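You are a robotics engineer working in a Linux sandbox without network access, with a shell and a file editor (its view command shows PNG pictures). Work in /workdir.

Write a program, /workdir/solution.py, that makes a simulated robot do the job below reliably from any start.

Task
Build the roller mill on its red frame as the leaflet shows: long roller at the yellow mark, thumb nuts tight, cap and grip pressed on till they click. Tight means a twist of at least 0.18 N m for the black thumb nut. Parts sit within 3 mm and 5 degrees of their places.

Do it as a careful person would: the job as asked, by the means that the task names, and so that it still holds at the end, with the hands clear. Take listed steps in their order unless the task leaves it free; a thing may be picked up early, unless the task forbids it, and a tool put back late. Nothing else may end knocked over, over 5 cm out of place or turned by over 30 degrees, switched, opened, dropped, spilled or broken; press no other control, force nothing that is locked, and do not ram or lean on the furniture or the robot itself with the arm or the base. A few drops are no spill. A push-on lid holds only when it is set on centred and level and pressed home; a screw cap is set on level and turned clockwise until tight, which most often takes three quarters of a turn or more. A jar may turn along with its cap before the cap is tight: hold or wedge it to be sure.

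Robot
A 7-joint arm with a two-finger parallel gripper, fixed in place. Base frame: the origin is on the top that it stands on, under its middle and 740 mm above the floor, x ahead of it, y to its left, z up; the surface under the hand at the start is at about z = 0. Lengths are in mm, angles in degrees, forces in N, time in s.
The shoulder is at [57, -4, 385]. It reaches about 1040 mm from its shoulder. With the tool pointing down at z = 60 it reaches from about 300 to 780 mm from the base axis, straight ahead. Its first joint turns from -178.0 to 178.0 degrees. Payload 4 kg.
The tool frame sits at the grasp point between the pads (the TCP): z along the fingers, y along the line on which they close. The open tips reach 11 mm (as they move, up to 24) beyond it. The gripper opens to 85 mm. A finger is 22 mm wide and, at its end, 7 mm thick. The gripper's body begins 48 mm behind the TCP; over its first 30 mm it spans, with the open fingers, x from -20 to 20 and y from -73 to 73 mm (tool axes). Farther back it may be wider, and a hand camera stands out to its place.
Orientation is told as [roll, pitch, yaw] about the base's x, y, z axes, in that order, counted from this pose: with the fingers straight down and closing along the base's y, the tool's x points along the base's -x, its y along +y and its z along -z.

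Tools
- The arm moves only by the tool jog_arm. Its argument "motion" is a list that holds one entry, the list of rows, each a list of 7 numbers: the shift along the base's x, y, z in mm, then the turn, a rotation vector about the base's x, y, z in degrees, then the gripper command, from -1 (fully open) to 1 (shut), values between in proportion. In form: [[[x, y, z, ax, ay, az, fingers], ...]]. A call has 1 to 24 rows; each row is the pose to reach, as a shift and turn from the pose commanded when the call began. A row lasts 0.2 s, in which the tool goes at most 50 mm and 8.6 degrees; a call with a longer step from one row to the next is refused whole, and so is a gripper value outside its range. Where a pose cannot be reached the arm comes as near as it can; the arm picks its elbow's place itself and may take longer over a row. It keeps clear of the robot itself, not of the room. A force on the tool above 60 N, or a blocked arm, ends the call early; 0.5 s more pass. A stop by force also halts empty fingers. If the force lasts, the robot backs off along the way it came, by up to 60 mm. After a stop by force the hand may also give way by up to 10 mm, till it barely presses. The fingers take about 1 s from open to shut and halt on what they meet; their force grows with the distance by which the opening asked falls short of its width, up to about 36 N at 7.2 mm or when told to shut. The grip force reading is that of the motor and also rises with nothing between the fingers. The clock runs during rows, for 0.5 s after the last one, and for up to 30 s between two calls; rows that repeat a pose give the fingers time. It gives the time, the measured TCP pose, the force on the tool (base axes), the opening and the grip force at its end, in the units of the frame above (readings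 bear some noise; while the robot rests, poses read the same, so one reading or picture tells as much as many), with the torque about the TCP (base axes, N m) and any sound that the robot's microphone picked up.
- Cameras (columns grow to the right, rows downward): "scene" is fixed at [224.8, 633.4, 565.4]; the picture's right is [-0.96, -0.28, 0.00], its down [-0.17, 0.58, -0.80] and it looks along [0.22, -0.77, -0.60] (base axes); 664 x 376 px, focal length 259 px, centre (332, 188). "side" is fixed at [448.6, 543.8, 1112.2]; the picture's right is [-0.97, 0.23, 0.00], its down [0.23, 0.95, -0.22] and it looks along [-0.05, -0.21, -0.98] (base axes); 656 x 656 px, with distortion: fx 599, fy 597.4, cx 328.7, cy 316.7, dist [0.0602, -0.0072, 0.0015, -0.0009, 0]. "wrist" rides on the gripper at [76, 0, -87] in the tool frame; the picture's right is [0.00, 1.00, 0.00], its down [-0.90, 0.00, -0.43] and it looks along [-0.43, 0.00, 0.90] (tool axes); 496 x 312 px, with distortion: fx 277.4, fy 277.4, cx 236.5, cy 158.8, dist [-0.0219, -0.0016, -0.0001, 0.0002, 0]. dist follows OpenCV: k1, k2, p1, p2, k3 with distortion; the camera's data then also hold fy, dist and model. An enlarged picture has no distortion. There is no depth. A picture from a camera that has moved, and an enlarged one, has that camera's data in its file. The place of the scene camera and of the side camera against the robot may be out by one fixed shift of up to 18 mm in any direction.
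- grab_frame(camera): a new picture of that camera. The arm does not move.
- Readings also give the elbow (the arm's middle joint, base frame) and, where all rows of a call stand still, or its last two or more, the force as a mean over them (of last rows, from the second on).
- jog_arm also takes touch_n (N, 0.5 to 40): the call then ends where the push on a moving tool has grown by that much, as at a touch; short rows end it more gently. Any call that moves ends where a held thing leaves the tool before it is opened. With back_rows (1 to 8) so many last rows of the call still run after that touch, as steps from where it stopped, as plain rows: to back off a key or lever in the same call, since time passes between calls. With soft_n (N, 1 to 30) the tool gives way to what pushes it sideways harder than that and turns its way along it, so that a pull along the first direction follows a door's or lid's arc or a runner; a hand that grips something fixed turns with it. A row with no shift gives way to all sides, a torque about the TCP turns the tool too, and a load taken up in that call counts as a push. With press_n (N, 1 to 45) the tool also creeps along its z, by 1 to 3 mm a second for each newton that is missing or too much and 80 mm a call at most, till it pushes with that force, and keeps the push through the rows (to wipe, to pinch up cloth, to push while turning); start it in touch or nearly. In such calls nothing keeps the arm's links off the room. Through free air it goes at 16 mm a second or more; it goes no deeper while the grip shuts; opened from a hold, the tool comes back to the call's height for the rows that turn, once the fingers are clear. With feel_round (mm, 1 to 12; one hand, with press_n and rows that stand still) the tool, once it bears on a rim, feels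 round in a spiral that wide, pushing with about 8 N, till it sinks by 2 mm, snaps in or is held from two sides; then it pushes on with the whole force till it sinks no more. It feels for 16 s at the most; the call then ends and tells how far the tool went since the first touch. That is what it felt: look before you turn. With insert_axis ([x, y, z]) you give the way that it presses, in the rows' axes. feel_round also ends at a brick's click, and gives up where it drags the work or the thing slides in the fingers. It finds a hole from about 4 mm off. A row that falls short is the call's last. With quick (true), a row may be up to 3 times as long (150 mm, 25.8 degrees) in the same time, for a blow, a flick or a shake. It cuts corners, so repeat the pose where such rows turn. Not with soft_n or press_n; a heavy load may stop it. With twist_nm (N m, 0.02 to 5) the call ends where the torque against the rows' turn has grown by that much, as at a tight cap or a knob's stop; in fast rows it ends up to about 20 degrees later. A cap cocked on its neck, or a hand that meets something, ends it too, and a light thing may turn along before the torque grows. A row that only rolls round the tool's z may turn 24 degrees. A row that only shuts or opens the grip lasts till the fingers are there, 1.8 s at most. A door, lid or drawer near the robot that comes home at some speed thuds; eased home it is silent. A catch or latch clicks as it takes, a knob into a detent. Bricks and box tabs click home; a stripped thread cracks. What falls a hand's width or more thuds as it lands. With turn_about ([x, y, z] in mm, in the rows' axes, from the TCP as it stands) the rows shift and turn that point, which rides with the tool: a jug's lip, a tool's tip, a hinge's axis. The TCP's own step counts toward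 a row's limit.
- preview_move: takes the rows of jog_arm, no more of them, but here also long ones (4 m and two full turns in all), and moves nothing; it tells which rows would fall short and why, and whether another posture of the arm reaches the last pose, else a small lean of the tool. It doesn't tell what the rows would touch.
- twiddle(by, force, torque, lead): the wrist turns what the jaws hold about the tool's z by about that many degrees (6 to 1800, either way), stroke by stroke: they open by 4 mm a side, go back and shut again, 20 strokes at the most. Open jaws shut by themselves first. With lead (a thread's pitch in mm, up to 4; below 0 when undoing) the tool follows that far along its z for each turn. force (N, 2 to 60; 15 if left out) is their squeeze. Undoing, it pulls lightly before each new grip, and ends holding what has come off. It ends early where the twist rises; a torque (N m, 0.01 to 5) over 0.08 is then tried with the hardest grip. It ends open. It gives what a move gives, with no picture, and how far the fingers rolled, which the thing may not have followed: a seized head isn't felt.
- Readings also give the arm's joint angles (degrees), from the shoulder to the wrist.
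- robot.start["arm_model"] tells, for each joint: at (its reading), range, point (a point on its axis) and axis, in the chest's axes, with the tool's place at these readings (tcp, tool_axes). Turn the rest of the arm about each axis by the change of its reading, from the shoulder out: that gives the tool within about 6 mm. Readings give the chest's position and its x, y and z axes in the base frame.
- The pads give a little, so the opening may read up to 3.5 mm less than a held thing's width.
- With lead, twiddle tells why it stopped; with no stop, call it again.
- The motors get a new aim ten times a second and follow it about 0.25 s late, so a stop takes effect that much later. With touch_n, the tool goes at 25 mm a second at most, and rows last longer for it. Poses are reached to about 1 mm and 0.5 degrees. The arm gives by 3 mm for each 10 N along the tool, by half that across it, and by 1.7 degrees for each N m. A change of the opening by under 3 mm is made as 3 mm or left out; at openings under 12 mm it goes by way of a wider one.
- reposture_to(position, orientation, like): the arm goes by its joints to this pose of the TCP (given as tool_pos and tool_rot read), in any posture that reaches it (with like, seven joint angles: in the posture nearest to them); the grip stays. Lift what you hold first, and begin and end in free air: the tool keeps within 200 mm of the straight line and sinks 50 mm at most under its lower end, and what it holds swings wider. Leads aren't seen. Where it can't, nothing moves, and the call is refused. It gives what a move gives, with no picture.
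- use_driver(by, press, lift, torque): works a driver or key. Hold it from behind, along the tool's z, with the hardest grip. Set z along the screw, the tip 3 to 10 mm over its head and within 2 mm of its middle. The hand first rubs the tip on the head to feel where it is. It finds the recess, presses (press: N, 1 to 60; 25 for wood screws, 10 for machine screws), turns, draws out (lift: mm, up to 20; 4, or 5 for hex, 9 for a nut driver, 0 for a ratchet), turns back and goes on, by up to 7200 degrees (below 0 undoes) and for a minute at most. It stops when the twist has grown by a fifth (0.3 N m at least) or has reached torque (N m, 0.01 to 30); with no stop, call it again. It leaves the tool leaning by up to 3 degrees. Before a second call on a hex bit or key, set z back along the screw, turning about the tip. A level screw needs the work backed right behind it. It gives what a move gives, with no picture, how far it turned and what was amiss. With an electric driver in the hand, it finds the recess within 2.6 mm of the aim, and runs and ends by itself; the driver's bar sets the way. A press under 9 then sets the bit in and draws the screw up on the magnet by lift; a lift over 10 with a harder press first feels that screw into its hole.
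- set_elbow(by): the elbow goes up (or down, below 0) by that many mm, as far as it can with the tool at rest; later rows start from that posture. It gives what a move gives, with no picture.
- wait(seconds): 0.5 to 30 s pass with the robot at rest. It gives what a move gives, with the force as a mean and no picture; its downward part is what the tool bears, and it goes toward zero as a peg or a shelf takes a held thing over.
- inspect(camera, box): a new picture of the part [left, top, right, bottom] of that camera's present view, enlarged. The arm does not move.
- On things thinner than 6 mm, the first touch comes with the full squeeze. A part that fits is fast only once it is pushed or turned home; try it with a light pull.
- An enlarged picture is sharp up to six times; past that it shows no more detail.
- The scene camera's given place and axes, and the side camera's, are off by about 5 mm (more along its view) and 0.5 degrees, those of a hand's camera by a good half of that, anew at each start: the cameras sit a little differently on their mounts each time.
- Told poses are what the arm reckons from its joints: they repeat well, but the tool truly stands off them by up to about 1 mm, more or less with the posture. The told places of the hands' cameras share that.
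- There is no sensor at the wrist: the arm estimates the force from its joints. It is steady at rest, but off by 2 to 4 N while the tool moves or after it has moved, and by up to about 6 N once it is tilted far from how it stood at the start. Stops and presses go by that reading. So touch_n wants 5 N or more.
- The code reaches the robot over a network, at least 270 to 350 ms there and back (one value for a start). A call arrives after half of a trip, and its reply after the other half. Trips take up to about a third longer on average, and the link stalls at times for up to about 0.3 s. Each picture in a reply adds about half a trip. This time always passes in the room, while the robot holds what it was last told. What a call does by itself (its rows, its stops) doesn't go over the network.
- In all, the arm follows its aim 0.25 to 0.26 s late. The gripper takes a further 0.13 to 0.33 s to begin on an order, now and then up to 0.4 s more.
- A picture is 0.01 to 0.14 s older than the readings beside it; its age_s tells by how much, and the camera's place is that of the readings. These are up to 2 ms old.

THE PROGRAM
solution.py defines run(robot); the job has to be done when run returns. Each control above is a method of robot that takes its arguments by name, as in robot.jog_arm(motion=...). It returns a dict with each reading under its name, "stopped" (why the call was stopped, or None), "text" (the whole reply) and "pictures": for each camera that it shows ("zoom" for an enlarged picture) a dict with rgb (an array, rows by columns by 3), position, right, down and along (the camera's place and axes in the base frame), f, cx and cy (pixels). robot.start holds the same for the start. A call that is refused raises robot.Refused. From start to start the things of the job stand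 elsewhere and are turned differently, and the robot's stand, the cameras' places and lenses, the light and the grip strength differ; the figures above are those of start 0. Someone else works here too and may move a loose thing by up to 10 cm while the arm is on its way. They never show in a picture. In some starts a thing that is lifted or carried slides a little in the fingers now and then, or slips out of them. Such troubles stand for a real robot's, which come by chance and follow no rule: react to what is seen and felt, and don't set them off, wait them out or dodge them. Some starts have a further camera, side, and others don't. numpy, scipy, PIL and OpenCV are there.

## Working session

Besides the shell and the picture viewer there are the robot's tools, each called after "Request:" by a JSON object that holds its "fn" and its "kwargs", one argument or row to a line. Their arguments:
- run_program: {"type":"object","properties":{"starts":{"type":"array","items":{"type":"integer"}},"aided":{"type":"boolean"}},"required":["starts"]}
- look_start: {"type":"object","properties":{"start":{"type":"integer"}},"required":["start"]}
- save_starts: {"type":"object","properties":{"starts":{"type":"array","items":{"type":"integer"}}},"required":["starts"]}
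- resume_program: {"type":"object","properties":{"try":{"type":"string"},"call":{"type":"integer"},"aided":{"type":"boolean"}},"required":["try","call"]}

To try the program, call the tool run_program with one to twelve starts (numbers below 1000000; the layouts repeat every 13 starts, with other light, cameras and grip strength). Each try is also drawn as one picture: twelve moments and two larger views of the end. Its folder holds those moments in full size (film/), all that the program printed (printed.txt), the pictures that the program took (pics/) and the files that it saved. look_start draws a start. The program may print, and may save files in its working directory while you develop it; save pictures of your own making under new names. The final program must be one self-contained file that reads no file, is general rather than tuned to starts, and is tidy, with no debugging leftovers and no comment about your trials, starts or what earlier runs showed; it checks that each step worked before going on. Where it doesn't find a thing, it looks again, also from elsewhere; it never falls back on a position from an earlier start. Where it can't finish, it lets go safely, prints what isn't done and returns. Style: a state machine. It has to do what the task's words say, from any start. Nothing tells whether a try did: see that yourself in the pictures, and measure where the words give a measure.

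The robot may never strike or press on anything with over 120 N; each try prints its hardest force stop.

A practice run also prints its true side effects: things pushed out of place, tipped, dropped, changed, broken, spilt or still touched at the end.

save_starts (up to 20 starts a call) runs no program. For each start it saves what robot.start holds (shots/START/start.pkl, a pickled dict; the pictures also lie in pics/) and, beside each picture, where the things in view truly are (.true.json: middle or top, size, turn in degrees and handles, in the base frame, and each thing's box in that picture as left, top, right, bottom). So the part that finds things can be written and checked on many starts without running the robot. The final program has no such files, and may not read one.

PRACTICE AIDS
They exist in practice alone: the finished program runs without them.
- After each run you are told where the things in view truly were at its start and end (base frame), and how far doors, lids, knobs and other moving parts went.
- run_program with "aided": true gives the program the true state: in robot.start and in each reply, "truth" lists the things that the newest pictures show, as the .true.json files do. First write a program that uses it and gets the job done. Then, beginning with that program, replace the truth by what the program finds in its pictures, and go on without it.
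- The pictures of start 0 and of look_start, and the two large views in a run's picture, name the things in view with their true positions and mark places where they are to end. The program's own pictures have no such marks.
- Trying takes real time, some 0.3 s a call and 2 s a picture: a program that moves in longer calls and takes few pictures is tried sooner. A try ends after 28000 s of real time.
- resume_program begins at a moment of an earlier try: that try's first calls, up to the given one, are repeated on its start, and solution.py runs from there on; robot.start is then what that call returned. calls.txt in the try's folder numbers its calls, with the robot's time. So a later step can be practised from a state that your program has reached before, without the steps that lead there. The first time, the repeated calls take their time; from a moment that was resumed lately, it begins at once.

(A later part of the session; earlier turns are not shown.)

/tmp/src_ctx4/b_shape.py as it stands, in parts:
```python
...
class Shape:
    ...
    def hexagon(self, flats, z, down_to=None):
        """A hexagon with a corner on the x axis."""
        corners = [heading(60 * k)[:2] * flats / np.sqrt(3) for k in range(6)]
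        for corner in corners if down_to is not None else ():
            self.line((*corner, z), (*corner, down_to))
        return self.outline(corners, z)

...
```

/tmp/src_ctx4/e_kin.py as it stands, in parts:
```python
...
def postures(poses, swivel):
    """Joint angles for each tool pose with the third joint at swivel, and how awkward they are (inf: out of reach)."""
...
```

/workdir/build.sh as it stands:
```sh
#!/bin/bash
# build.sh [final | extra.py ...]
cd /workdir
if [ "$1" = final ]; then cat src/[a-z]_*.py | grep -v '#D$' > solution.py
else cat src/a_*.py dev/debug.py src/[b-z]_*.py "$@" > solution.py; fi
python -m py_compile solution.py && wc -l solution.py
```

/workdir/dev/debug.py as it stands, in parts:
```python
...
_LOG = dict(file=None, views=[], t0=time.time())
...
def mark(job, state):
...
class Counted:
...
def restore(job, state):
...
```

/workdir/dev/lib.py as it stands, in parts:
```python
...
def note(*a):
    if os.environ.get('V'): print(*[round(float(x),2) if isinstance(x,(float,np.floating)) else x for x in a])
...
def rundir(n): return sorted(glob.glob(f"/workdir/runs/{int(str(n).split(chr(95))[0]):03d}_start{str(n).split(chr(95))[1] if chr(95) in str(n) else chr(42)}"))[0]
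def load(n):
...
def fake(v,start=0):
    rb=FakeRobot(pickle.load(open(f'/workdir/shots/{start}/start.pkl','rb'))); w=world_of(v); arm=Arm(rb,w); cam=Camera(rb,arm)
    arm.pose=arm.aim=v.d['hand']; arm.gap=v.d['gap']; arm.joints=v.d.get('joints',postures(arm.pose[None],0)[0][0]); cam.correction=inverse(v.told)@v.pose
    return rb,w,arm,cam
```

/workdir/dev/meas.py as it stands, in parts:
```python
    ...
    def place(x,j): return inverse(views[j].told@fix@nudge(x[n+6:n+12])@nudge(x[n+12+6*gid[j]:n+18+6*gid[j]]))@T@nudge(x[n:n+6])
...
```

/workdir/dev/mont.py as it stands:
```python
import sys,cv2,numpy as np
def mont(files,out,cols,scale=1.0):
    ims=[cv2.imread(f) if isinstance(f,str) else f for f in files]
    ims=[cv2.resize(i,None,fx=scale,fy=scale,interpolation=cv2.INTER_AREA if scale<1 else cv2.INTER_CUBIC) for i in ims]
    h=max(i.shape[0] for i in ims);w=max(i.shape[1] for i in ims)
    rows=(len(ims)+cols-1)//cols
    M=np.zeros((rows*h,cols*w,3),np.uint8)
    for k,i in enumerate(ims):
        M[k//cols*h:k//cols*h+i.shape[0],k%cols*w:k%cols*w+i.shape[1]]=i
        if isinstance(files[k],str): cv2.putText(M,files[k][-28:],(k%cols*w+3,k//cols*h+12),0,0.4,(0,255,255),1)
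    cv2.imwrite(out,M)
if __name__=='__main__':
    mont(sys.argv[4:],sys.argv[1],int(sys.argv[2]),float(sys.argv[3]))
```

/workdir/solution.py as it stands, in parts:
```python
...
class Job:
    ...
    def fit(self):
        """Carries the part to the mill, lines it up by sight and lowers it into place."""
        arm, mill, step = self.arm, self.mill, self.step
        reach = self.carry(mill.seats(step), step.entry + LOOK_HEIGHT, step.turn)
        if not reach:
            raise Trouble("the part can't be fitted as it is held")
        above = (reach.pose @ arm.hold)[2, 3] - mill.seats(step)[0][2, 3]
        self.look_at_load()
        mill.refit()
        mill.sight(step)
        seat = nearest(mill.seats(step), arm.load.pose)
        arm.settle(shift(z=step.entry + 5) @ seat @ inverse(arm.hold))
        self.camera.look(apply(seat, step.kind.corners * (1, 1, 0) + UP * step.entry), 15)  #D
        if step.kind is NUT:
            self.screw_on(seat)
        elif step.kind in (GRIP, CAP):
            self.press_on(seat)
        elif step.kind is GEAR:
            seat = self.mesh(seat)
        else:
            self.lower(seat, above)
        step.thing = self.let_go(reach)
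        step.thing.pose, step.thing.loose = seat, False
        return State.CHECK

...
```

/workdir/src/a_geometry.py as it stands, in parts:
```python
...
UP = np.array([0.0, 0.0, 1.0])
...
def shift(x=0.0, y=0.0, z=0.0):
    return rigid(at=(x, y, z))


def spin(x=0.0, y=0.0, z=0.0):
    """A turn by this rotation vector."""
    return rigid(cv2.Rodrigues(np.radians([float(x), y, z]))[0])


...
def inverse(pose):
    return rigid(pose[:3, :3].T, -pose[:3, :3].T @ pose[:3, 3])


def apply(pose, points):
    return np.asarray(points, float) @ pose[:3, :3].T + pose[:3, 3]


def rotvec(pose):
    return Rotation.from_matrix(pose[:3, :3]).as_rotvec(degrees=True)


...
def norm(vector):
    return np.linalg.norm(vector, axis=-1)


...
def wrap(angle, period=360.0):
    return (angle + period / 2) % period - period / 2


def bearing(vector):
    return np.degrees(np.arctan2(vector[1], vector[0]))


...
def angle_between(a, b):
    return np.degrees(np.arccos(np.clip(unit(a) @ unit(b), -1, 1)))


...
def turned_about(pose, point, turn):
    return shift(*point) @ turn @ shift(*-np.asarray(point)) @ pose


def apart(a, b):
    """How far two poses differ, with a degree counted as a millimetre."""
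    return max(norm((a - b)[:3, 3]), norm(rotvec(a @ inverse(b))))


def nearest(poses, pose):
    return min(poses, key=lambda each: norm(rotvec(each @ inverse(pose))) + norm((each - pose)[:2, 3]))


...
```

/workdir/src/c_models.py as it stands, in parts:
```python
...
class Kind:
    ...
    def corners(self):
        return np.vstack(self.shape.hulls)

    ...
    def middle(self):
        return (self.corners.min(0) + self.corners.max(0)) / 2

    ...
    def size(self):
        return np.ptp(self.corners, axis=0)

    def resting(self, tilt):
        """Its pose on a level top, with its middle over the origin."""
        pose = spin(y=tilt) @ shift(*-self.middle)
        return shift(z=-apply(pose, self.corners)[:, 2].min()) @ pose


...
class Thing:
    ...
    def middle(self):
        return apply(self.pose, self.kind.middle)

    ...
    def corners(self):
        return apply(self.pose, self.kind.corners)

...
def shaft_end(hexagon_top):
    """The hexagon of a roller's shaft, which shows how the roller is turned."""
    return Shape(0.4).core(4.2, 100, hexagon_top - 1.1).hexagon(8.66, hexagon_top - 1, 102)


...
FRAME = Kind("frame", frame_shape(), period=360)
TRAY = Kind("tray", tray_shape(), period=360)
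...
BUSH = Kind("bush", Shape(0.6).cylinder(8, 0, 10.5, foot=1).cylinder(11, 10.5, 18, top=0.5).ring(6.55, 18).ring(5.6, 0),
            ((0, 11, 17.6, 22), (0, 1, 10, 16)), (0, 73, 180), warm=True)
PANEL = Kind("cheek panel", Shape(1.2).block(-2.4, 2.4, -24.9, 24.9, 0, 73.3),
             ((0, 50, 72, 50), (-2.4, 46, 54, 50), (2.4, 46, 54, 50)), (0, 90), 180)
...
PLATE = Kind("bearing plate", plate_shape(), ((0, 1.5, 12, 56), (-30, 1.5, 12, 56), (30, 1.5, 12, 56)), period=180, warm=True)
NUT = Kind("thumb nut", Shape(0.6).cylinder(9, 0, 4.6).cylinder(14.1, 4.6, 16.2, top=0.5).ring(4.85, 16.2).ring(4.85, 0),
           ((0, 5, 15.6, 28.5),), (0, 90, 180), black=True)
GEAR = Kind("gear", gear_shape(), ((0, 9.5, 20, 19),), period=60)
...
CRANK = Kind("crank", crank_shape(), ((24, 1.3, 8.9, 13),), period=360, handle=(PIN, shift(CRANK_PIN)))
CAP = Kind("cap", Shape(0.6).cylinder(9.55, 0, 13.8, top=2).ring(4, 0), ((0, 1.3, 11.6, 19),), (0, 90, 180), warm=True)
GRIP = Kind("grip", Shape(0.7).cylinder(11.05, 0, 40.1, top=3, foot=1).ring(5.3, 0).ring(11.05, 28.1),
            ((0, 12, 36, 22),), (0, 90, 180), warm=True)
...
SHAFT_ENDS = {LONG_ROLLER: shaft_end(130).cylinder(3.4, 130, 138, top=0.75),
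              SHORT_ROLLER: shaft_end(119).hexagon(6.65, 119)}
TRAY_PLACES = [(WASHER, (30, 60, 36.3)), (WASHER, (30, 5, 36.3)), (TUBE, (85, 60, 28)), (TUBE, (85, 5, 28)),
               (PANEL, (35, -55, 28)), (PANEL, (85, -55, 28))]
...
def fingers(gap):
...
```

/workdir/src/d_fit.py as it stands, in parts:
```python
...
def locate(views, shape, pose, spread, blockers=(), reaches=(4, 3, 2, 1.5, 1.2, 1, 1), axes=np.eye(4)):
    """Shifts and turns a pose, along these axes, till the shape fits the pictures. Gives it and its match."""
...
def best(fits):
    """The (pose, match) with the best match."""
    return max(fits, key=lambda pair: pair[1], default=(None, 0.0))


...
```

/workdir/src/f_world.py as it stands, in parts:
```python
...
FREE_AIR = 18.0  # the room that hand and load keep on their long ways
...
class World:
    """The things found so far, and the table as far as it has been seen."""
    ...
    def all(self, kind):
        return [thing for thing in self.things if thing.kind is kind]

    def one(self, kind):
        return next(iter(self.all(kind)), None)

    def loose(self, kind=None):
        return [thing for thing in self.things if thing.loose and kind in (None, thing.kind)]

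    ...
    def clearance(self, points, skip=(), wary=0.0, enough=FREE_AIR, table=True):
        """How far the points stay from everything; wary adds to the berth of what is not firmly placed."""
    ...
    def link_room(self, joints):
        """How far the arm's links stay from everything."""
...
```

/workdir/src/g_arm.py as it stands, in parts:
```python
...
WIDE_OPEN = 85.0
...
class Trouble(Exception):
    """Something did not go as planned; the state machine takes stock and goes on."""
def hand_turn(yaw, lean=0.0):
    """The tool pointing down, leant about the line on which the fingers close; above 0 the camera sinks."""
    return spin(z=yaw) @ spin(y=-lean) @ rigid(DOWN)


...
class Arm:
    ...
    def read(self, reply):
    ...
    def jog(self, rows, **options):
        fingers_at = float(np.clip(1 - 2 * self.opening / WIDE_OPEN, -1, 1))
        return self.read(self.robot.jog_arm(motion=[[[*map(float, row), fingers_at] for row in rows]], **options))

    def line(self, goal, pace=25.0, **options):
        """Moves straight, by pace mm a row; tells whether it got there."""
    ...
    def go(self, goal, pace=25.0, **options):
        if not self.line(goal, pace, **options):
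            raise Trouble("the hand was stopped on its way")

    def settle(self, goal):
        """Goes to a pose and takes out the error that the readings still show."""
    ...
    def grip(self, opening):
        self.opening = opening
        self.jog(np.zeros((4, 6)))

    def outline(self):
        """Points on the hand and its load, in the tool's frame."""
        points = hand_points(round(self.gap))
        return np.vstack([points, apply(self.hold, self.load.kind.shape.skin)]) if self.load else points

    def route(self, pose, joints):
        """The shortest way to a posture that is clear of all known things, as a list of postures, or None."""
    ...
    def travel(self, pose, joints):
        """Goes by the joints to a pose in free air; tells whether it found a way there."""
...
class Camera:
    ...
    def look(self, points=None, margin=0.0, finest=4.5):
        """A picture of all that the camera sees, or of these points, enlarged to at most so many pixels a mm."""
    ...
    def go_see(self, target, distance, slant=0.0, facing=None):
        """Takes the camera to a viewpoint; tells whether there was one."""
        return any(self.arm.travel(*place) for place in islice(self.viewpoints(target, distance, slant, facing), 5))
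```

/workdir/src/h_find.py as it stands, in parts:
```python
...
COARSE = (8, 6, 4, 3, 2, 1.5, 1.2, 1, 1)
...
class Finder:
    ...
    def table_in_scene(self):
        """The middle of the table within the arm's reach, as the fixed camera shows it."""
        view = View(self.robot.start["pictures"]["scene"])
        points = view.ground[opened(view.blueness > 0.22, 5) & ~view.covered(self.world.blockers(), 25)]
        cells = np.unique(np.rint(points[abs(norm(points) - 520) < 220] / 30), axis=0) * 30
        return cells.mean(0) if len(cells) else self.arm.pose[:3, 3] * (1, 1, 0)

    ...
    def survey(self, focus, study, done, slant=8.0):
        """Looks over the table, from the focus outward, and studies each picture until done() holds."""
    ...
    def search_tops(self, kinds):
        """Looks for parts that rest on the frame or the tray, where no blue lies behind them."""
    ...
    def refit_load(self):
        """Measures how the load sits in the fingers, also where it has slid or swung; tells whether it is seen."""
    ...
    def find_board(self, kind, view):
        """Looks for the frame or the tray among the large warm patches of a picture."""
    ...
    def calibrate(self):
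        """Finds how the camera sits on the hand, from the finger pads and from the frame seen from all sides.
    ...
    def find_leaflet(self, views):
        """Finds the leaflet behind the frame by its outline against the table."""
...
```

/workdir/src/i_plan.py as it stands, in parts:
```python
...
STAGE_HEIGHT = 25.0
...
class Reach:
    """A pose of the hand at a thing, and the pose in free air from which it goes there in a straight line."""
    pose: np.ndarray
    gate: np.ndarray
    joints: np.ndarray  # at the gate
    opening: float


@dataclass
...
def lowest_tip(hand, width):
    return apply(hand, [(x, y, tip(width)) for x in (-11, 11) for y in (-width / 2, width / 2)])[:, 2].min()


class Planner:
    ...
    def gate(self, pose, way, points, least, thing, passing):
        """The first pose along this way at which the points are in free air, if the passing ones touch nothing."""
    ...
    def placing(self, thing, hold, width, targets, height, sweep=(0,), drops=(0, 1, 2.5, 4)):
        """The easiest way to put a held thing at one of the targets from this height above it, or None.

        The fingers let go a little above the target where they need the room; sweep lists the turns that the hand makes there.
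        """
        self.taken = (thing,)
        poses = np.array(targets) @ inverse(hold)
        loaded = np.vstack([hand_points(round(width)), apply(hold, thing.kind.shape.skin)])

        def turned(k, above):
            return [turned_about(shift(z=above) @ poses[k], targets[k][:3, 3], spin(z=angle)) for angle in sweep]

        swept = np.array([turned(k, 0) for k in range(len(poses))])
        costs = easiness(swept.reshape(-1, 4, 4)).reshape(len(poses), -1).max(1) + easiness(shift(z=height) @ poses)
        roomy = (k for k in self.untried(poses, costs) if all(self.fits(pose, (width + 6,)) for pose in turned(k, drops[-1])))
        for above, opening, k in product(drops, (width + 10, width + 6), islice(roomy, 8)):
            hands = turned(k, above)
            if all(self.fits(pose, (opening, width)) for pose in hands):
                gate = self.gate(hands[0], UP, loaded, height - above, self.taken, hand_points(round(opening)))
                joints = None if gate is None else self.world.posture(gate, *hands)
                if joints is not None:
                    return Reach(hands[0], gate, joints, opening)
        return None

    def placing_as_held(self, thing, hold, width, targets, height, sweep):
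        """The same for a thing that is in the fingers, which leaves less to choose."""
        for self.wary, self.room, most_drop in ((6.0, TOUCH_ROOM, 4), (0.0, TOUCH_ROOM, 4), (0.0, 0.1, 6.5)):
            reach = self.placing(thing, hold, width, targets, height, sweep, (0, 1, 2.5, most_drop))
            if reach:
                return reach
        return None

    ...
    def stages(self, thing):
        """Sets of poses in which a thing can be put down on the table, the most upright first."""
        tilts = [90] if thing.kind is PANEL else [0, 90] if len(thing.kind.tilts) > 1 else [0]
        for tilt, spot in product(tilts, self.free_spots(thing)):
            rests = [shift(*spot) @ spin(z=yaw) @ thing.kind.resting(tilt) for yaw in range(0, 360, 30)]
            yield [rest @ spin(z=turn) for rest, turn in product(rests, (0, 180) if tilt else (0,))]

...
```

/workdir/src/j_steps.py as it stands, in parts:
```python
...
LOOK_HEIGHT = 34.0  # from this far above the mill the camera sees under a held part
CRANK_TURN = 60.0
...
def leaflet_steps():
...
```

```bash
cd /workdir && cat > src/k_mill.py <<'E'
# ---------------------------------------------------------------- the mill as it grows

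SEEN = 0.3  # the least match of a part that others partly hide


class Mill:
    def __init__(self, world, camera, finder):
        self.world, self.camera, self.finder = world, camera, finder
        self.steps = leaflet_steps()

    @property
    def frame(self):
        return self.world.one(FRAME)

    def next_step(self):
        return next((step for step in self.steps if step.thing is None), None)

    def built(self, kind):
        return [step.thing for step in self.steps if step.kind is kind and step.thing]

    def missing(self):
        """The kinds of which too few are known."""
        return [kind for kind in dict.fromkeys(step.kind for step in self.steps)
                if len(self.world.all(kind)) < sum(step.kind is kind for step in self.steps)]

    def carrier(self, step):
        return step.carrier.thing if step.carrier else self.frame

    def seats(self, step):
        """The poses in which a step's part is in place."""
        seat = self.carrier(step).pose @ shift(*step.at) @ spin(z=30 * (step.kind is CRANK))
        if step.kind is CRANK:
            return [min((seat @ spin(z=turn) for turn in range(0, 360, 60)), key=lambda pose: abs(self.crank_error(pose)))]
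        return [seat @ spin(z=turn) for turn in range(0, 360, step.kind.period or 15)]

    def yaw(self, pose):
        return bearing((inverse(self.frame.pose) @ pose)[:3, 0])

    def crank_error(self, pose):
        return wrap(self.yaw(pose) - CRANK_TURN)

    def move_by(self, change):
        for thing in [self.frame] + [step.thing for step in self.steps if step.thing]:
            thing.pose = change @ thing.pose

    def refit(self):
        """Finds the mill anew from where the hand stands, as the arm's own error differs from place to place."""
        top = [self.frame, *self.built(PLATE)][-1]
        view = self.camera.look(top.corners, 8)
        pose, match = locate([view], top.kind.shape, top.pose, (1, 1, 0.7, 0, 0, 0.3), self.world.blockers(top), COARSE[1:])
        note("  mill", view.number, "match", match, "by", (pose - top.pose)[:3, 3], rotvec(pose @ inverse(top.pose))[2], "z", pose[2, 3])  #D
        if match > SEEN:
            self.move_by(pose @ inverse(top.pose))

    def sight(self, step):
        """Looks closely at the hole, slot or pin that takes a step's part."""
        carrier, seat = self.carrier(step), self.seats(step)[0]
        if carrier.kind in SHAFT_ENDS:
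            pose, match = self.finder.shaft_end(carrier, (1, 1, 0, 0, 0, 6))
        else:
            view = self.camera.look(apply(seat, step.kind.corners * (1, 1, 0) + UP * step.entry), 8, 7)
            spread = (0.5, 0.5, 0, 0, 0, 2 if carrier.kind is CRANK else 0)
            pose, match = locate([view], carrier.kind.shape, carrier.pose, spread, self.world.blockers(carrier), COARSE[1:])
        note("  sight", len(_LOG["views"]) - 1, carrier.kind.name, "match", match, "by", (pose - carrier.pose)[:3, 3], rotvec(pose @ inverse(carrier.pose))[2])  #D
        if match > SEEN and carrier is self.frame:
            self.move_by(pose @ inverse(carrier.pose))
        elif match > SEEN:
            carrier.pose = pose

    def sighting(self, thing):
        """Where a picture shows a part that has been put in place: (whether it sits there, pose, match)."""
        view, kind = self.camera.look(thing.corners, 8), thing.kind
        blockers, wobbly = self.world.blockers(thing), kind in (PANEL, CRANK)
        starts = [thing.pose @ shift(z=high) @ spin(y=lean) for high, lean in product((0, 4), (0, -3, 3) if wobbly else (0,))]
        spread = (0.5, 0.5, 0.7, 0.3, 1 if wobbly else 0.3, 3)
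        fits = [locate([view], kind.shape, start, spread, blockers, COARSE[1:], start) for start in starts]
        pose, match = best((pose, match - 0.02 * (pose - thing.pose)[2, 3]) for pose, match in fits)
        off, lean = apply(pose, kind.middle) - thing.middle, angle_between(pose[:3, 2], thing.pose[:3, 2])
        note("  check", view.number, kind.name, "match", match, "by", off, rotvec(inverse(thing.pose) @ pose))  #D
        sits = match > SEEN and norm(off[:2]) < 2.2 and off[2] < 3 and lean < (2.5 if kind is PANEL else 5)
        if sits and kind is not CRANK:
            pose = locate([view], kind.shape, thing.pose, (0.3, 0.3, 0, 0, 0, 3), blockers, COARSE[1:])[0]
        return sits, pose, match


E
cat > src/l_job.py <<'E'
# ---------------------------------------------------------------- the state machine

SEARCH_HEIGHT = 380.0
TOUCH = 8.0
SEATED = 2.5  # a part that stops no higher than this above its seat has gone in
HEXAGON_PLAY = 4.0
NUT_TWIST, NUT_PITCH, NUT_START = 0.3, 1.25, 6.5
MOST_TROUBLES = 8  # in one step


class State(Enum):
    FIND_ROOM = auto()
    FIND_PARTS = auto()
    PLAN = auto()
    TAKE = auto()
    PUT_DOWN = auto()
    FIT = auto()
    CHECK = auto()
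    RECOVER = auto()
    FINISH = auto()
    DONE = auto()


class Job:
    def __init__(self, robot):
        self.robot, self.world = robot, World()
        self.arm = Arm(robot, self.world)
        self.camera = Camera(robot, self.arm)
        self.finder = Finder(robot, self.world, self.arm, self.camera)
        self.mill = Mill(self.world, self.camera, self.finder)
        self.planner = Planner(self.world)
        self.step = self.mill.next_step()
        self.move = self.focus = None

    def run(self):
        state = State.FIND_ROOM
        state = restore(self, state)  #D
        while state is not State.DONE:
            note("STATE", state.name, self.step.name)  #D
            mark(self, state)  #D
            try:
                state = getattr(self, state.name.lower())()
            except (Trouble, self.robot.Refused) as trouble:
                note("TROUBLE", trouble)  #D
                print(f"{self.step.name}: {trouble}")
                self.step.troubles += 1
                state = State.DONE if state is State.FINISH else State.RECOVER if self.step.troubles < MOST_TROUBLES else State.FINISH
        undone = [step.name for step in self.mill.steps if step.thing is None]
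        print("Not done: " + ", ".join(undone) if undone else "The mill is built.")

    # ---- the states

    def find_room(self):
        """Finds the frame and the leaflet, and calibrates the hand camera."""
        world, finder = self.world, self.finder
        self.arm.line(shift(z=max(0, SEARCH_HEIGHT - self.arm.pose[2, 3])) @ self.arm.aim)
        if not finder.survey(finder.table_in_scene(), lambda view: finder.find_board(FRAME, view), lambda: world.one(FRAME)):
            raise Trouble("the frame was not found")
        finder.find_leaflet(finder.calibrate())
        self.focus = self.mill.frame.middle
        return State.FIND_PARTS

    def find_parts(self):
        """Searches until every part is known, so that none is knocked over unseen."""
        world, finder, missing = self.world, self.finder, self.mill.missing
        if missing():
            self.arm.grip(WIDE_OPEN)
        if not world.one(TRAY):
            beside = apply(self.mill.frame.pose, (280, 0, 0))
            if not finder.survey(beside, lambda view: finder.find_board(TRAY, view), lambda: world.one(TRAY)):
                raise Trouble("the tray was not found")
            world.things += [Thing(kind, world.one(TRAY).pose @ shift(*place)) for kind, place in TRAY_PLACES]
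        for slant in (8, 28):
            if not finder.survey(self.focus, lambda view: finder.find_parts(view, missing), lambda: not missing(), slant):
                finder.search_tops(missing)
        world.unknown_below = 0.0
        return State.PLAN

    def plan(self):
        """Chooses the part for the next step and the way to take it."""
        if self.mill.next_step() is None:
            return State.FINISH
        self.step = self.mill.next_step()
        self.move = self.planner.plan(self.step, self.mill.seats(self.step))
        if self.move is None:
            print(f"There is no {self.step.kind.name} that the hand can take.")
            return State.FINISH
        note("  plan", self.move.thing.kind.name, self.move.thing.middle, "tilt", self.move.thing.tilt, "lean", angle_between(self.move.reach.pose[:3, 2], -UP), "stage" if self.move.stage else "direct", "wary", self.planner.wary)  #D
        return State.TAKE

    def take(self):
        """Looks at the part from close by, grips it and lifts it."""
        arm, move, thing, reach = self.arm, self.move, self.move.thing, self.move.reach
        arm.grip(reach.opening)
        if not arm.travel(reach.gate, reach.joints):
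            self.planner.failed.append(reach.pose)
            return State.PLAN
        before = copy(thing)
        if not self.finder.refit(thing):
            self.lose(thing)
            raise Trouble(f"the {thing.kind.name} is no longer there")
        if norm(thing.corners - before.corners).max() > 6:
            return State.PLAN
        change = thing.pose @ inverse(before.pose)
        arm.go(change @ reach.gate)
        if not arm.line(change @ reach.pose, 4, touch_n=10) and apart(arm.pose, change @ reach.pose) > 1.5:
            self.planner.failed.append(reach.pose)
            raise Trouble("the fingers met something")
        arm.grip(0)
        if not move.width - 4.5 < arm.gap < move.width + 2:
            raise Trouble("the fingers did not close on the part")
        arm.load, arm.hold = thing, shift(*(inverse(arm.pose) @ change @ reach.pose)[:3, 3] * (1, 0, 1)) @ move.hold
        arm.go(change @ move.way_out, 4, touch_n=15)
        self.look_at_load()
        return State.PUT_DOWN if move.stage else State.FIT

    def put_down(self):
        """Sets the part down on the table, to take it again in a better way."""
        arm = self.arm
        for stage in chain(filter(None, [self.move.stage]), self.planner.stages(arm.load)):
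            reach = self.carry(stage, STAGE_HEIGHT)
            if reach:
                break
        else:
            raise Trouble("there is no place to put the part down")
        target = nearest(stage, arm.load.pose)
        hand = target @ inverse(arm.hold)
        arm.go(shift(z=8) @ hand, 4, touch_n=12)
        arm.line(shift(z=max(-0.5, 0.7 - lowest_tip(hand, arm.gap)) - 8) @ arm.aim, 1, touch_n=6)
        thing = self.let_go(reach)
        thing.pose = target
        self.step.troubles += 0.5
        if round(thing.tilt) not in thing.kind.tilts:
            self.lose(thing)
        return State.FIND_PARTS if self.step.troubles < MOST_TROUBLES else State.FINISH

    def fit(self):
        """Carries the part to the mill, lines it up by sight and puts it in place."""
        arm, mill, step = self.arm, self.mill, self.step
        reach = self.carry(mill.seats(step), step.entry + LOOK_HEIGHT, step.sweep)
        if not reach:
            return State.PUT_DOWN
        above = reach.drop
        mill.refit()
        mill.sight(step)
        seat = nearest(mill.seats(step), arm.load.pose)
        arm.settle(seat @ shift(z=step.entry + 5) @ inverse(arm.hold))
        self.camera.look(apply(seat, step.kind.corners * (1, 1, 0) + UP * step.entry), 15)  #D
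        way = {NUT: self.screw_on, GEAR: self.mesh, CRANK: self.set_crank, CAP: self.press_on, GRIP: self.press_on}
        seat = way[step.kind](seat) if step.kind in way else self.lower(seat, above)
        step.thing = self.let_go(reach)
        step.thing.pose, step.thing.loose = seat, False
        return State.CHECK

    def check(self):
        """Makes sure by sight that the part is in place, and that the panels stand straight before the plate covers them."""
        mill = self.mill
        before_plate = mill.next_step() and mill.next_step().kind is PLATE
        for step in [self.step] + [step for step in mill.steps if step.kind is PANEL and before_plate]:
            thing = step.thing
            sightings = [mill.sighting(thing)]
            for turn in (120, 240):
                if not sightings[-1][0] and self.camera.go_see(thing.middle, 240, 25, bearing(-self.arm.pose[:3, 0]) + turn):
                    mill.refit()
                    sightings.append(mill.sighting(thing))
            sits, thing.pose, match = max(sightings, key=lambda sighting: sighting[::2])
            if not sits:
                thing.loose, step.thing = True, None
                if match < SEEN:
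                    self.lose(thing)
                raise Trouble(f"the {step.name} does not sit in its place")
        return State.PLAN

    def recover(self):
        """Gets the hand clear after a trouble, and goes on from what is still known."""
        self.get_clear()
        if self.arm.load:
            return State.FIT if self.step.troubles % 3 < 2 and not self.move.stage else State.PUT_DOWN
        return State.FIND_ROOM if self.focus is None else State.FIND_PARTS

    def finish(self):
        """Leaves nothing in the hand, and the hand clear of everything."""
        arm = self.arm
        self.get_clear()
        if arm.load:
            if not any(self.carry(stage, STAGE_HEIGHT) for stage in self.planner.stages(arm.load)):
                print(f"The {arm.load.kind.name} is set down where it is.")
            arm.line(shift(z=-arm.load.corners[:, 2].min()) @ arm.aim, 3, touch_n=6)
            arm.grip(arm.gap + 12)
            arm.load = None
        arm.line(shift(z=60) @ arm.aim, 4, touch_n=15)
        self.camera.look()  #D
        return State.DONE

    # ---- handling a part

    def look_at_load(self):
        """Measures how the part sits in the fingers."""
        if self.arm.gap < self.move.width - 4.5:
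            raise Trouble("the part slipped out of the fingers")
        self.finder.refit_load()

    def carry(self, targets, height, sweep=(0,)):
        """Brings the load over one of the targets; gives the planned reach, or None if this hold serves for none."""
        arm = self.arm
        for _ in range(6):
            hold = arm.hold
            reach = self.planner.placing_as_held(arm.load, hold, self.move.width, targets, height, sweep)
            if reach is None:
                break
            if not arm.travel(reach.gate, reach.joints):
                self.planner.failed.append(reach.pose)
                continue
            self.look_at_load()
            if apart(hold, arm.hold) < 1.5:
                return reach
        return None

    def let_go(self, reach):
        arm = self.arm
        arm.grip(reach.opening)
        thing, arm.load = arm.load, None
        arm.line(shift(z=reach.gate[2, 3] - arm.aim[2, 3]) @ arm.aim, 4, touch_n=15)
        return thing

    def lose(self, thing):
        self.world.things.remove(thing)
        self.world.unknown_below = thing.kind.size.max() + 30
        self.focus = thing.middle

    def back_off(self):
        """Lifts the hand, and what it holds, into free air; tells whether it got there."""
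        arm = self.arm
        for _ in range(20):
            if self.world.clearance(apply(arm.pose, arm.outline()), (arm.load,)) >= FREE_AIR:
                return True
            ways = [shift(*way * 15) for way in (UP, -arm.pose[:3, 2])]
            way = ways[0] if arm.load else max(ways, key=lambda way: self.world.clearance(apply(way @ arm.pose, arm.outline())))
            if not arm.line(way @ arm.aim, 4, touch_n=20):
                break
        return False

    def get_clear(self):
        """Keeps a part that is still held and comes free, and lets go of anything else."""
        arm = self.arm
        if arm.load and arm.gap < self.move.width - 4.5:
            self.lose(arm.load)
        elif arm.load and self.back_off():
            return
        arm.load = None
        if arm.opening == 0:
            arm.grip(self.move.reach.opening)
        self.back_off()

    # ---- putting a part in place; each way gives the pose in which the part ends

    def height(self, seat):
        return (self.arm.load.pose - seat)[:3, 3] @ seat[:3, 2]

    def sink(self, seat, above):
        """Lowers the load till it is this far above its seat or catches; tells whether it got there."""
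        arm = self.arm
        arm.line(shift(*seat[:3, 2] * (above - self.height(seat))) @ arm.aim, 1.5, touch_n=TOUCH)
        note("  lowered to", arm.load.pose[:3, 3] - seat[:3, 3], "above", above, "F", arm.force)  #D
        if arm.gap < self.move.width - 4.5:
            raise Trouble("the part slipped out of the fingers")
        return self.height(seat) < above + SEATED

    def lower(self, seat, above):
        """Lowers the load; where it catches, it is turned a little, or feels round for the way in."""
        arm = self.arm
        if self.sink(seat, above):
            return seat
        for twist in (4, -4, 0, 9, -9, 15, -15, 22, -22, 30) if arm.load.kind in (GEAR, CRANK) else (0, 0):
            turned = seat @ spin(z=twist)
            if twist:
                arm.go(turned @ shift(z=self.height(seat) + 2) @ inverse(arm.hold), 2)
            else:
                arm.jog(np.zeros((2, 6)), press_n=TOUCH, feel_round=3, insert_axis=(-seat[:3, 2]).tolist())
                arm.aim = arm.pose
            if self.sink(turned, above):
                return turned if twist else nearest([seat @ spin(z=turn) for turn in (0, -4)], arm.load.pose)
        raise Trouble("the part would not go in")

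    def turn_shaft(self, seat, turn, overshoot=0.0):
        """Turns a roller by the part that sits on its hexagon."""
        arm, roller = self.arm, self.mill.carrier(self.step)
        note("  turn shaft by", turn)  #D
        for angle in filter(None, (turn + overshoot, -overshoot)):
            arm.go(turned_about(arm.aim, seat[:3, 3], spin(z=angle)), 2)
        roller.pose = roller.pose @ spin(z=turn)
        return seat @ spin(z=turn)

    def mesh(self, seat):
        """Slips a gear half onto its shaft, turns it to suit the crank or the other gear, and lowers it."""
        mill = self.mill
        seat = self.lower(seat, 10.5)
        others = mill.built(GEAR)
        turn = wrap(15 - mill.yaw(others[0].pose) - mill.yaw(seat), 30) if others else wrap(CRANK_TURN - 30 - mill.yaw(seat), 60)
        return self.lower(self.turn_shaft(seat, turn, np.sign(turn) * HEXAGON_PLAY), 0)

    def set_crank(self, seat):
        seat = self.lower(seat, 0)
        return self.turn_shaft(seat, -self.mill.crank_error(seat))

    def twiddle(self, by):
        arm = self.arm
        stopped = arm.read(self.robot.twiddle(by=by, force=20, torque=NUT_TWIST * (1 if by > 0 else 2), lead=np.sign(by) * NUT_PITCH))
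        arm.aim, arm.opening = arm.pose, arm.gap
        return stopped or ""

    def screw_on(self, seat):
        """Sets a nut on its rod and turns it till the twist shows that it is tight."""
        arm = self.arm
        self.lower(seat, NUT_START)
        stopped = ""
        while not stopped and self.height(seat) > -SEATED:
            stopped = self.twiddle(1080)
            note("  nut now at", arm.load.pose[:3, 3] - seat[:3, 3], arm.joints)  #D
            arm.line(shift(*(seat - arm.load.pose)[:3, 3] * (1, 1, 0)) @ arm.aim, 1)
        if "torque asked" in stopped and self.height(seat) < 3:
            return seat
        self.twiddle(-min(1800, 360 * (NUT_START + 2 - self.height(seat)) / NUT_PITCH))
        arm.grip(0)
        raise Trouble("the nut did not run down and tighten")

    def press_on(self, seat):
        """Sets a push fit on its pin and presses till it clicks."""
        arm = self.arm
        arm.heard_click = False
        self.sink(seat, 0)
        for force in (15, 25, 35):
            if not arm.heard_click:
                arm.jog(np.zeros((10, 6)), press_n=force)
                note("  pressed", force, arm.load.pose[:3, 3] - seat[:3, 3], arm.heard_click, arm.text[-200:].replace("\n", "|"))  #D
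                self.camera.look(apply(seat, self.step.kind.corners), 25)  #D
        arm.aim = arm.pose
        arm.jog(np.zeros((1, 6)))
        return seat


def run(robot):
    robot = Counted(robot)  #D
    Job(robot).run()
E
python - <<'E'
def sub(p, *pairs):
    s=open(p).read()
    for a,b in pairs:
        assert s.count(a)==1, (p, a[:60], s.count(a))
        s=s.replace(a,b)
    open(p,'w').write(s)
sub('/workdir/src/i_plan.py', ("    opening: float\n","    opening: float\n    drop: float = 0.0  # how far above its target a held thing is let go\n"),
 ("return Reach(hands[0], gate, joints, opening)","return Reach(hands[0], gate, joints, opening, above)"))
sub('/workdir/src/l_job.py', ("        above = reach.drop\n",""),("self.lower(seat, above)\n        step.thing","self.lower(seat, reach.drop)\n        step.thing"))
E
cat > dev/sub.py <<'E'
def sub(p, *pairs):
    import glob
    p=glob.glob('/workdir/src/'+p+'*')[0]
    s=open(p).read()
    for a,b in pairs:
        assert s.count(a)==1, (p, a[:70], s.count(a))
        s=s.replace(a,b)
    open(p,'w').write(s)
E
cat > dev/p1.py <<'E'
# offline plan of a whole build, with routes, on the world of a run after its survey
exec(open('dev/lib.py').read())
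import time
def marks(n):
    M=[]
    with open(rundir(n)+'/marks.pkl','rb') as f:
        while True:
            try: M.append(pickle.load(f))
            except EOFError: return M
for name in sys.argv[1].split(','):
    s=int(name.split('_')[1]); V=load(name)
    v=V[-1] if int(name.split('_')[0])<15 else next(x for x in V if x.d['below']==0)
    rb,w,arm,cam=fake(v,s if s<17 else s%13); w.unknown_below=0
    mill=Mill(w,cam,None); pl=Planner(w); print('== start',s)
    def goto(r):
        t0=time.time(); ro=arm.route(r.gate,r.joints); arm.pose,arm.joints=r.gate,r.joints
        return ('NOROUTE' if ro is None else str(len(ro)-1))+(f'({time.time()-t0:.0f}s)' if time.time()-t0>2 else '')
    for st in mill.steps:
        for rep in range(4):
            seats=mill.seats(st); t0=time.time()
            if not w.loose(st.kind): print(st.name,'missing'); th=Thing(st.kind,seats[0]); w.things.append(th); break
            m=pl.plan(st,seats); dt=time.time()-t0
            if m is None: th=w.loose(st.kind)[0]; print(st.name,'NONE',th.middle.round(),round(dt,1)); break
            th=m.thing; arm.gap=m.reach.opening; r1=goto(m.reach)
            src=th.middle.round(); tilt=round(th.tilt); wary=pl.wary
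            arm.load,arm.hold,arm.gap,arm.pose=th,m.hold,m.width,m.way_out; arm.joints=postures(m.way_out[None],m.reach.joints[2])[0][0]
            r=pl.placing_as_held(th,m.hold,m.width,m.stage or seats,25 if m.stage else st.entry+LOOK_HEIGHT,(0,) if m.stage else st.sweep)
            r2=goto(r); arm.load=None
            l1,l2=round(angle_between(m.reach.pose[:3,2],-UP)),round(angle_between(r.pose[:3,2],-UP))
            if len(sys.argv)>2 or m.stage or 'NO' in r1+r2 or '(' in r1+r2 or dt>8 or max(l1,l2)>16 or r.drop>1 or not wary:
                print(f"{st.name[:24]:24s}",th.kind.name[:6],src,tilt,'stage' if m.stage else '','lean',l1,'->',l2,'drop',r.drop,'wary',wary,f'{dt:.0f}s legs',r1,r2)
            if not m.stage: break
            th.pose=nearest(m.stage,r.pose@m.hold)
            if th.kind is BUSH and th.tilt>45: th.pose=shift(*th.middle*(1,1,0))@spin(z=bearing(th.pose[:3,2]))@BUSH.resting(73)
        th.pose=seats[0]; th.loose=False; st.thing=th
E
./build.sh; (python -u dev/p1.py 14_0,21_2,14_6 > /tmp/a.txt 2>&1 &) ; python -u dev/p1.py 21_4,21_7,14_10 > /tmp/b.txt 2>&1; sleep 20; cat /tmp/a.txt /tmp/b.txt
```

```text
2039 solution.py
== start 0
bearing plate            bearin [298.  46.   6.] 0  lean 30 -> 30 drop 0 wary 6.0 2s legs 2 2
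upper bush on the long r bush [267. 394.   9.] 0  lean 8 -> 8 drop 4 wary 6.0 0s legs 1 1
upper bush on the short  bush [413.  62.   9.] 180 stage lean 53 -> 38 drop 4 wary 6.0 2s legs 2 2
upper bush on the short  bush [577.  61.  10.] 73 stage lean 20 -> 52 drop 0 wary 6.0 3s legs 3 3
thumb nut at the other s thumb  [156. 340.   8.] 0 stage lean 15 -> 15 drop 0 wary 6.0 3s legs 2 1
thumb nut at the other s thumb  [212. 339.   8.] 0 stage lean 15 -> 15 drop 0 wary 6.0 1s legs 1 1
thumb nut at the other s thumb  [212. 339.   8.] 0 stage lean 15 -> 15 drop 0 wary 6.0 1s legs 1 1
thumb nut at the other s thumb  [212. 339.   8.] 0 stage lean 15 -> 15 drop 0 wary 6.0 1s legs 1 1
gear on the short roller gear [147.  93.  10.] 0 stage lean 45 -> 45 drop 0 wary 6.0 1s legs 2 3
crank NONE [-128.  184.   18.] 8.8
cap                      cap [379. 231.   7.] 0 stage lean 15 -> 15 drop 0 wary 6.0 2s legs 2 1
grip                     grip [ 74. 290.  11.] 90 stage lean 23 -> 23 drop 0 wary 6.0 4s legs 1 1
grip                     grip [150. 338.  11.] 90 stage lean 8 -> 8 drop 0 wary 6.0 1s legs 1 1
grip                     grip [150. 338.  11.] 90 stage lean 8 -> 8 drop 0 wary 6.0 1s legs 1 1
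grip                     grip [150. 338.  11.] 90 stage lean 8 -> 8 drop 0 wary 6.0 1s legs 1 1
== start 2
bush at the other side   bush [448.  81.   9.] 0  lean 7 -> 7 drop 4 wary 6.0 0s legs 2 1
bearing plate            bearin [192. 107.   6.] 0  lean 30 -> 30 drop 0 wary 6.0 0s legs 1 2
upper bush on the short  bush [817. 356.   9.] 0  lean 23 -> 22 drop 4 wary 6.0 0s legs 1 1
gear on the short roller gear [256. 354.  10.] 0  lean 8 -> 7 drop 2.5 wary 6.0 0s legs 1 2
grip                     grip [ 86. 328.  11.] 90 stage lean 30 -> 60 drop 0 wary 6.0 0s legs 1 2
== start 6
bush at the marked side  bush [491. 133.   9.] 0  lean 7 -> 7 drop 4 wary 6.0 0s legs 2 3
long roller              long r [623.  94.  69.] 0  lean 0 -> 0 drop 0 wary 0.0 16s legs 2 2
short roller             short  [585.  92.  16.] 90 stage lean 30 -> 60 drop 0 wary 6.0 2s legs 1 2
washer on the short roll washer [731. 309.  40.] 0  lean 8 -> 7 drop 4 wary 6.0 0s legs 1 1
bearing plate            bearin [184. 128.   6.] 0  lean 30 -> 30 drop 0 wary 6.0 0s legs 2 3
== start 4
bearing plate            bearin [177. 119.   6.] 0  lean 30 -> 30 drop 0 wary 6.0 2s legs 1 NOROUTE
upper bush on the short  bush [535. 229.  39.] 73 stage lean 20 -> 52 drop 0 wary 6.0 5s legs 1 2
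grip                     grip [-37. 358.  11.] 90 stage lean 0 -> 0 drop 0 wary 6.0 4s legs 1 1
grip                     grip [-26. 369.  11.] 90 stage lean 30 -> 60 drop 0 wary 6.0 0s legs 2 2
== start 7
bush at the other side   bush [773. 460.   9.] 0  lean 30 -> 30 drop 4 wary 0.0 1s legs 2 2
washer on the short roll washer [695. 374.  39.] 0  lean 8 -> 7 drop 4 wary 6.0 0s legs 1 2
bearing plate            bearin [ 90. 301.   6.] 0  lean 30 -> 30 drop 0 wary 6.0 0s legs 1 2
upper bush on the long r bush [364. 373.   9.] 180 stage lean 30 -> 60 drop 0 wary 6.0 2s legs 2 2
upper bush on the long r bush [ 51. 366.  10.] 73 stage lean 20 -> 52 drop 0 wary 6.0 0s legs 2 2
upper bush on the long r bush [ 51. 366.   9.] 0  lean 15 -> 15 drop 4 wary 6.0 0s legs 2 1
upper bush on the short roller NONE [535. 294.   9.] 0.7
gear on the short roller gear [-61. 325.  10.] 0  lean 8 -> 8 drop 2.5 wary 6.0 0s legs 1 2
grip                     grip [-128.  349.   11.] 90 stage lean 8 -> 8 drop 0 wary 6.0 1s legs 1 1
grip                     grip [-51. 366.  11.] 90 stage lean 8 -> 8 drop 0 wary 6.0 1s legs 1 1
grip                     grip [-51. 366.  11.] 90 stage lean 8 -> 8 drop 0 wary 6.0 1s legs 1 1
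grip                     grip [-51. 366.  11.] 90 stage lean 8 -> 8 drop 0 wary 6.0 1s legs 1 1
== start 10
bush at the other side   bush [509.  83.   9.] 0  lean 7 -> 7 drop 4 wary 6.0 0s legs 2 2
washer on the short roll washer [715. 334.  40.] 0  lean 8 -> 8 drop 4 wary 6.0 0s legs 1 1
thumb nut at the other s thumb  [123. 268.   8.] 0 stage lean 23 -> 23 drop 0 wary 6.0 1s legs 2 1
gear on the short roller gear [235. 112.  10.] 0 stage lean 30 -> 30 drop 0 wary 6.0 1s legs 1 3
grip                     grip [-42. 340.  11.] 90 stage lean 8 -> 8 drop 0 wary 6.0 1s legs 1 1
grip                     grip [ 26. 369.  11.] 90 stage lean 8 -> 8 drop 0 wary 6.0 1s legs 1 1
grip                     grip [ 26. 369.  11.] 90 stage lean 8 -> 8 drop 0 wary 6.0 1s legs 1 1
grip                     grip [ 26. 369.  11.] 90 stage lean 8 -> 8 drop 0 wary 6.0 1s legs 1 1
```

```bash
cd /workdir && cat > dev/q1.py <<'E'
exec(open('dev/lib.py').read())
v=load('14_0')[-1]; rb,w,arm,cam=fake(v,0); w.unknown_below=0
mill=Mill(w,cam,None); pl=Planner(w)
print('frame',mill.frame.pose[:3,3],bearing(mill.frame.pose[:3,0]), 'walls',w.walls)
for st in mill.steps:
    if st.kind in (NUT,CAP,GRIP):
        seat=mill.seats(st)[0]
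        for yaw in (0,90,180,270):
            h=shift(*seat[:3,3]+(0,0,28))@hand_turn(yaw)
            print(st.name,seat[:3,3].round(),yaw,[ (sw,postures(h[None],sw)[0][0].round().tolist(),postures(h[None],sw)[1][0].round(1)) for sw in (0,30)], w.link_room(postures(h[None],0)[0][0]).round()) if yaw==0 else 0
    th=Thing(st.kind,mill.seats(st)[0]); st.thing=th
c=w.one(CRANK); print('crank hub',c.pose[:3,3],'pin',apply(c.pose,(66.3,0,0)))
print(rb.start['arm_model'].keys() if hasattr(rb.start['arm_model'],'keys') else '', [j['range'] for j in rb.start['arm_model']['joints']] if 'joints' in rb.start['arm_model'] else rb.start['arm_model'])
E
python dev/q1.py
```

```text
frame [338.18 168.81  -0.54] -0.10651280831256102 walls [[   0.      1.      0.    289.36]
 [   1.     -0.     -0.    292.22]
 [  -1.      0.      0.   1087.38]]Traceback (most recent call last):
  File "/workdir/dev/q1.py", line 10, in <module>
    print(st.name,seat[:3,3].round(),yaw,[ (sw,postures(h[None],sw)[0][0].round().tolist(),postures(h[None],sw)[1][0].round(1)) for sw in (0,30)], w.link_room(postures(h[None],0)[0][0]).round()) if yaw==0 else 0
                                                                                                                                                   ^^^^^^^^^^^^^^^^^^^^^^^^^^^^^^^^^^^^^^^^^^^^
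AttributeError: 'float' object has no attribute 'round'
```

```bash
cd /workdir && sed -i 's/w.link_room(postures(h\[None\],0)\[0\]\[0\]).round()/w.link_room(postures(h[None],0)[0][0])/' dev/q1.py && python dev/q1.py 2>&1 | cut -c1-400
```

```text
frame [338.18 168.81  -0.54] -0.10651280831256102 walls [[   0.      1.      0.    289.36]
 [   1.     -0.     -0.    292.22]
 [  -1.      0.      0.   1087.38]]
thumb nut at the marked side [404. 169. 115.] 0 [(0, [26.0, 34.0, 0.0, 118.0, -0.0, 27.0, 154.0], np.float64(4.5)), (30, [47.0, 38.0, 30.0, 118.0, -34.0, 33.0, -173.0], np.float64(inf))] 18.0
thumb nut at the other side [272. 169. 115.] 0 [(0, [39.0, 28.0, 0.0, 138.0, -0.0, 14.0, 141.0], np.float64(inf)), (30, [61.0, 31.0, 30.0, 138.0, -46.0, 21.0, -170.0], np.float64(inf))] 18.0
cap [355. 169. 153.] 0 [(0, [30.0, 26.0, 0.0, 124.0, -0.0, 30.0, 150.0], np.float64(3.5)), (30, [52.0, 29.0, 30.0, 124.0, -26.0, 33.0, 177.0], np.float64(inf))] 18.0
grip [413. 202. 152.] 0 [(0, [30.0, 32.0, 0.0, 112.0, -0.0, 36.0, 150.0], np.float64(3.5)), (30, [51.0, 35.0, 30.0, 112.0, -26.0, 40.0, 175.0], np.float64(inf))] 18.0
crank hub [-99.15 199.16   0.  ] pin [-157.95  168.54    0.  ]
dict_keys(['at', 'range', 'point', 'axis', 'slides', 'tcp', 'tool_axes']) {'at': [-34.44, 27.26, -72.38, 91.63, 26.24, 80.57, 139.46], 'range': [[-175.0, 175.0], [-126.0, 126.0], [-175.0, 175.0], [2.0, 145.0], [-175.0, 175.0], [-117.0, 117.0], [-175.0, 175.0]], 'point': [[60.0, 0.0, -128.3], [57.0, -4.4, 0.0], [132.8, -64.2, 187.0], [209.0, -114.0, 376.8], [361.9, 24.2, 345.5], [441.2, 92.3, 328.1
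```

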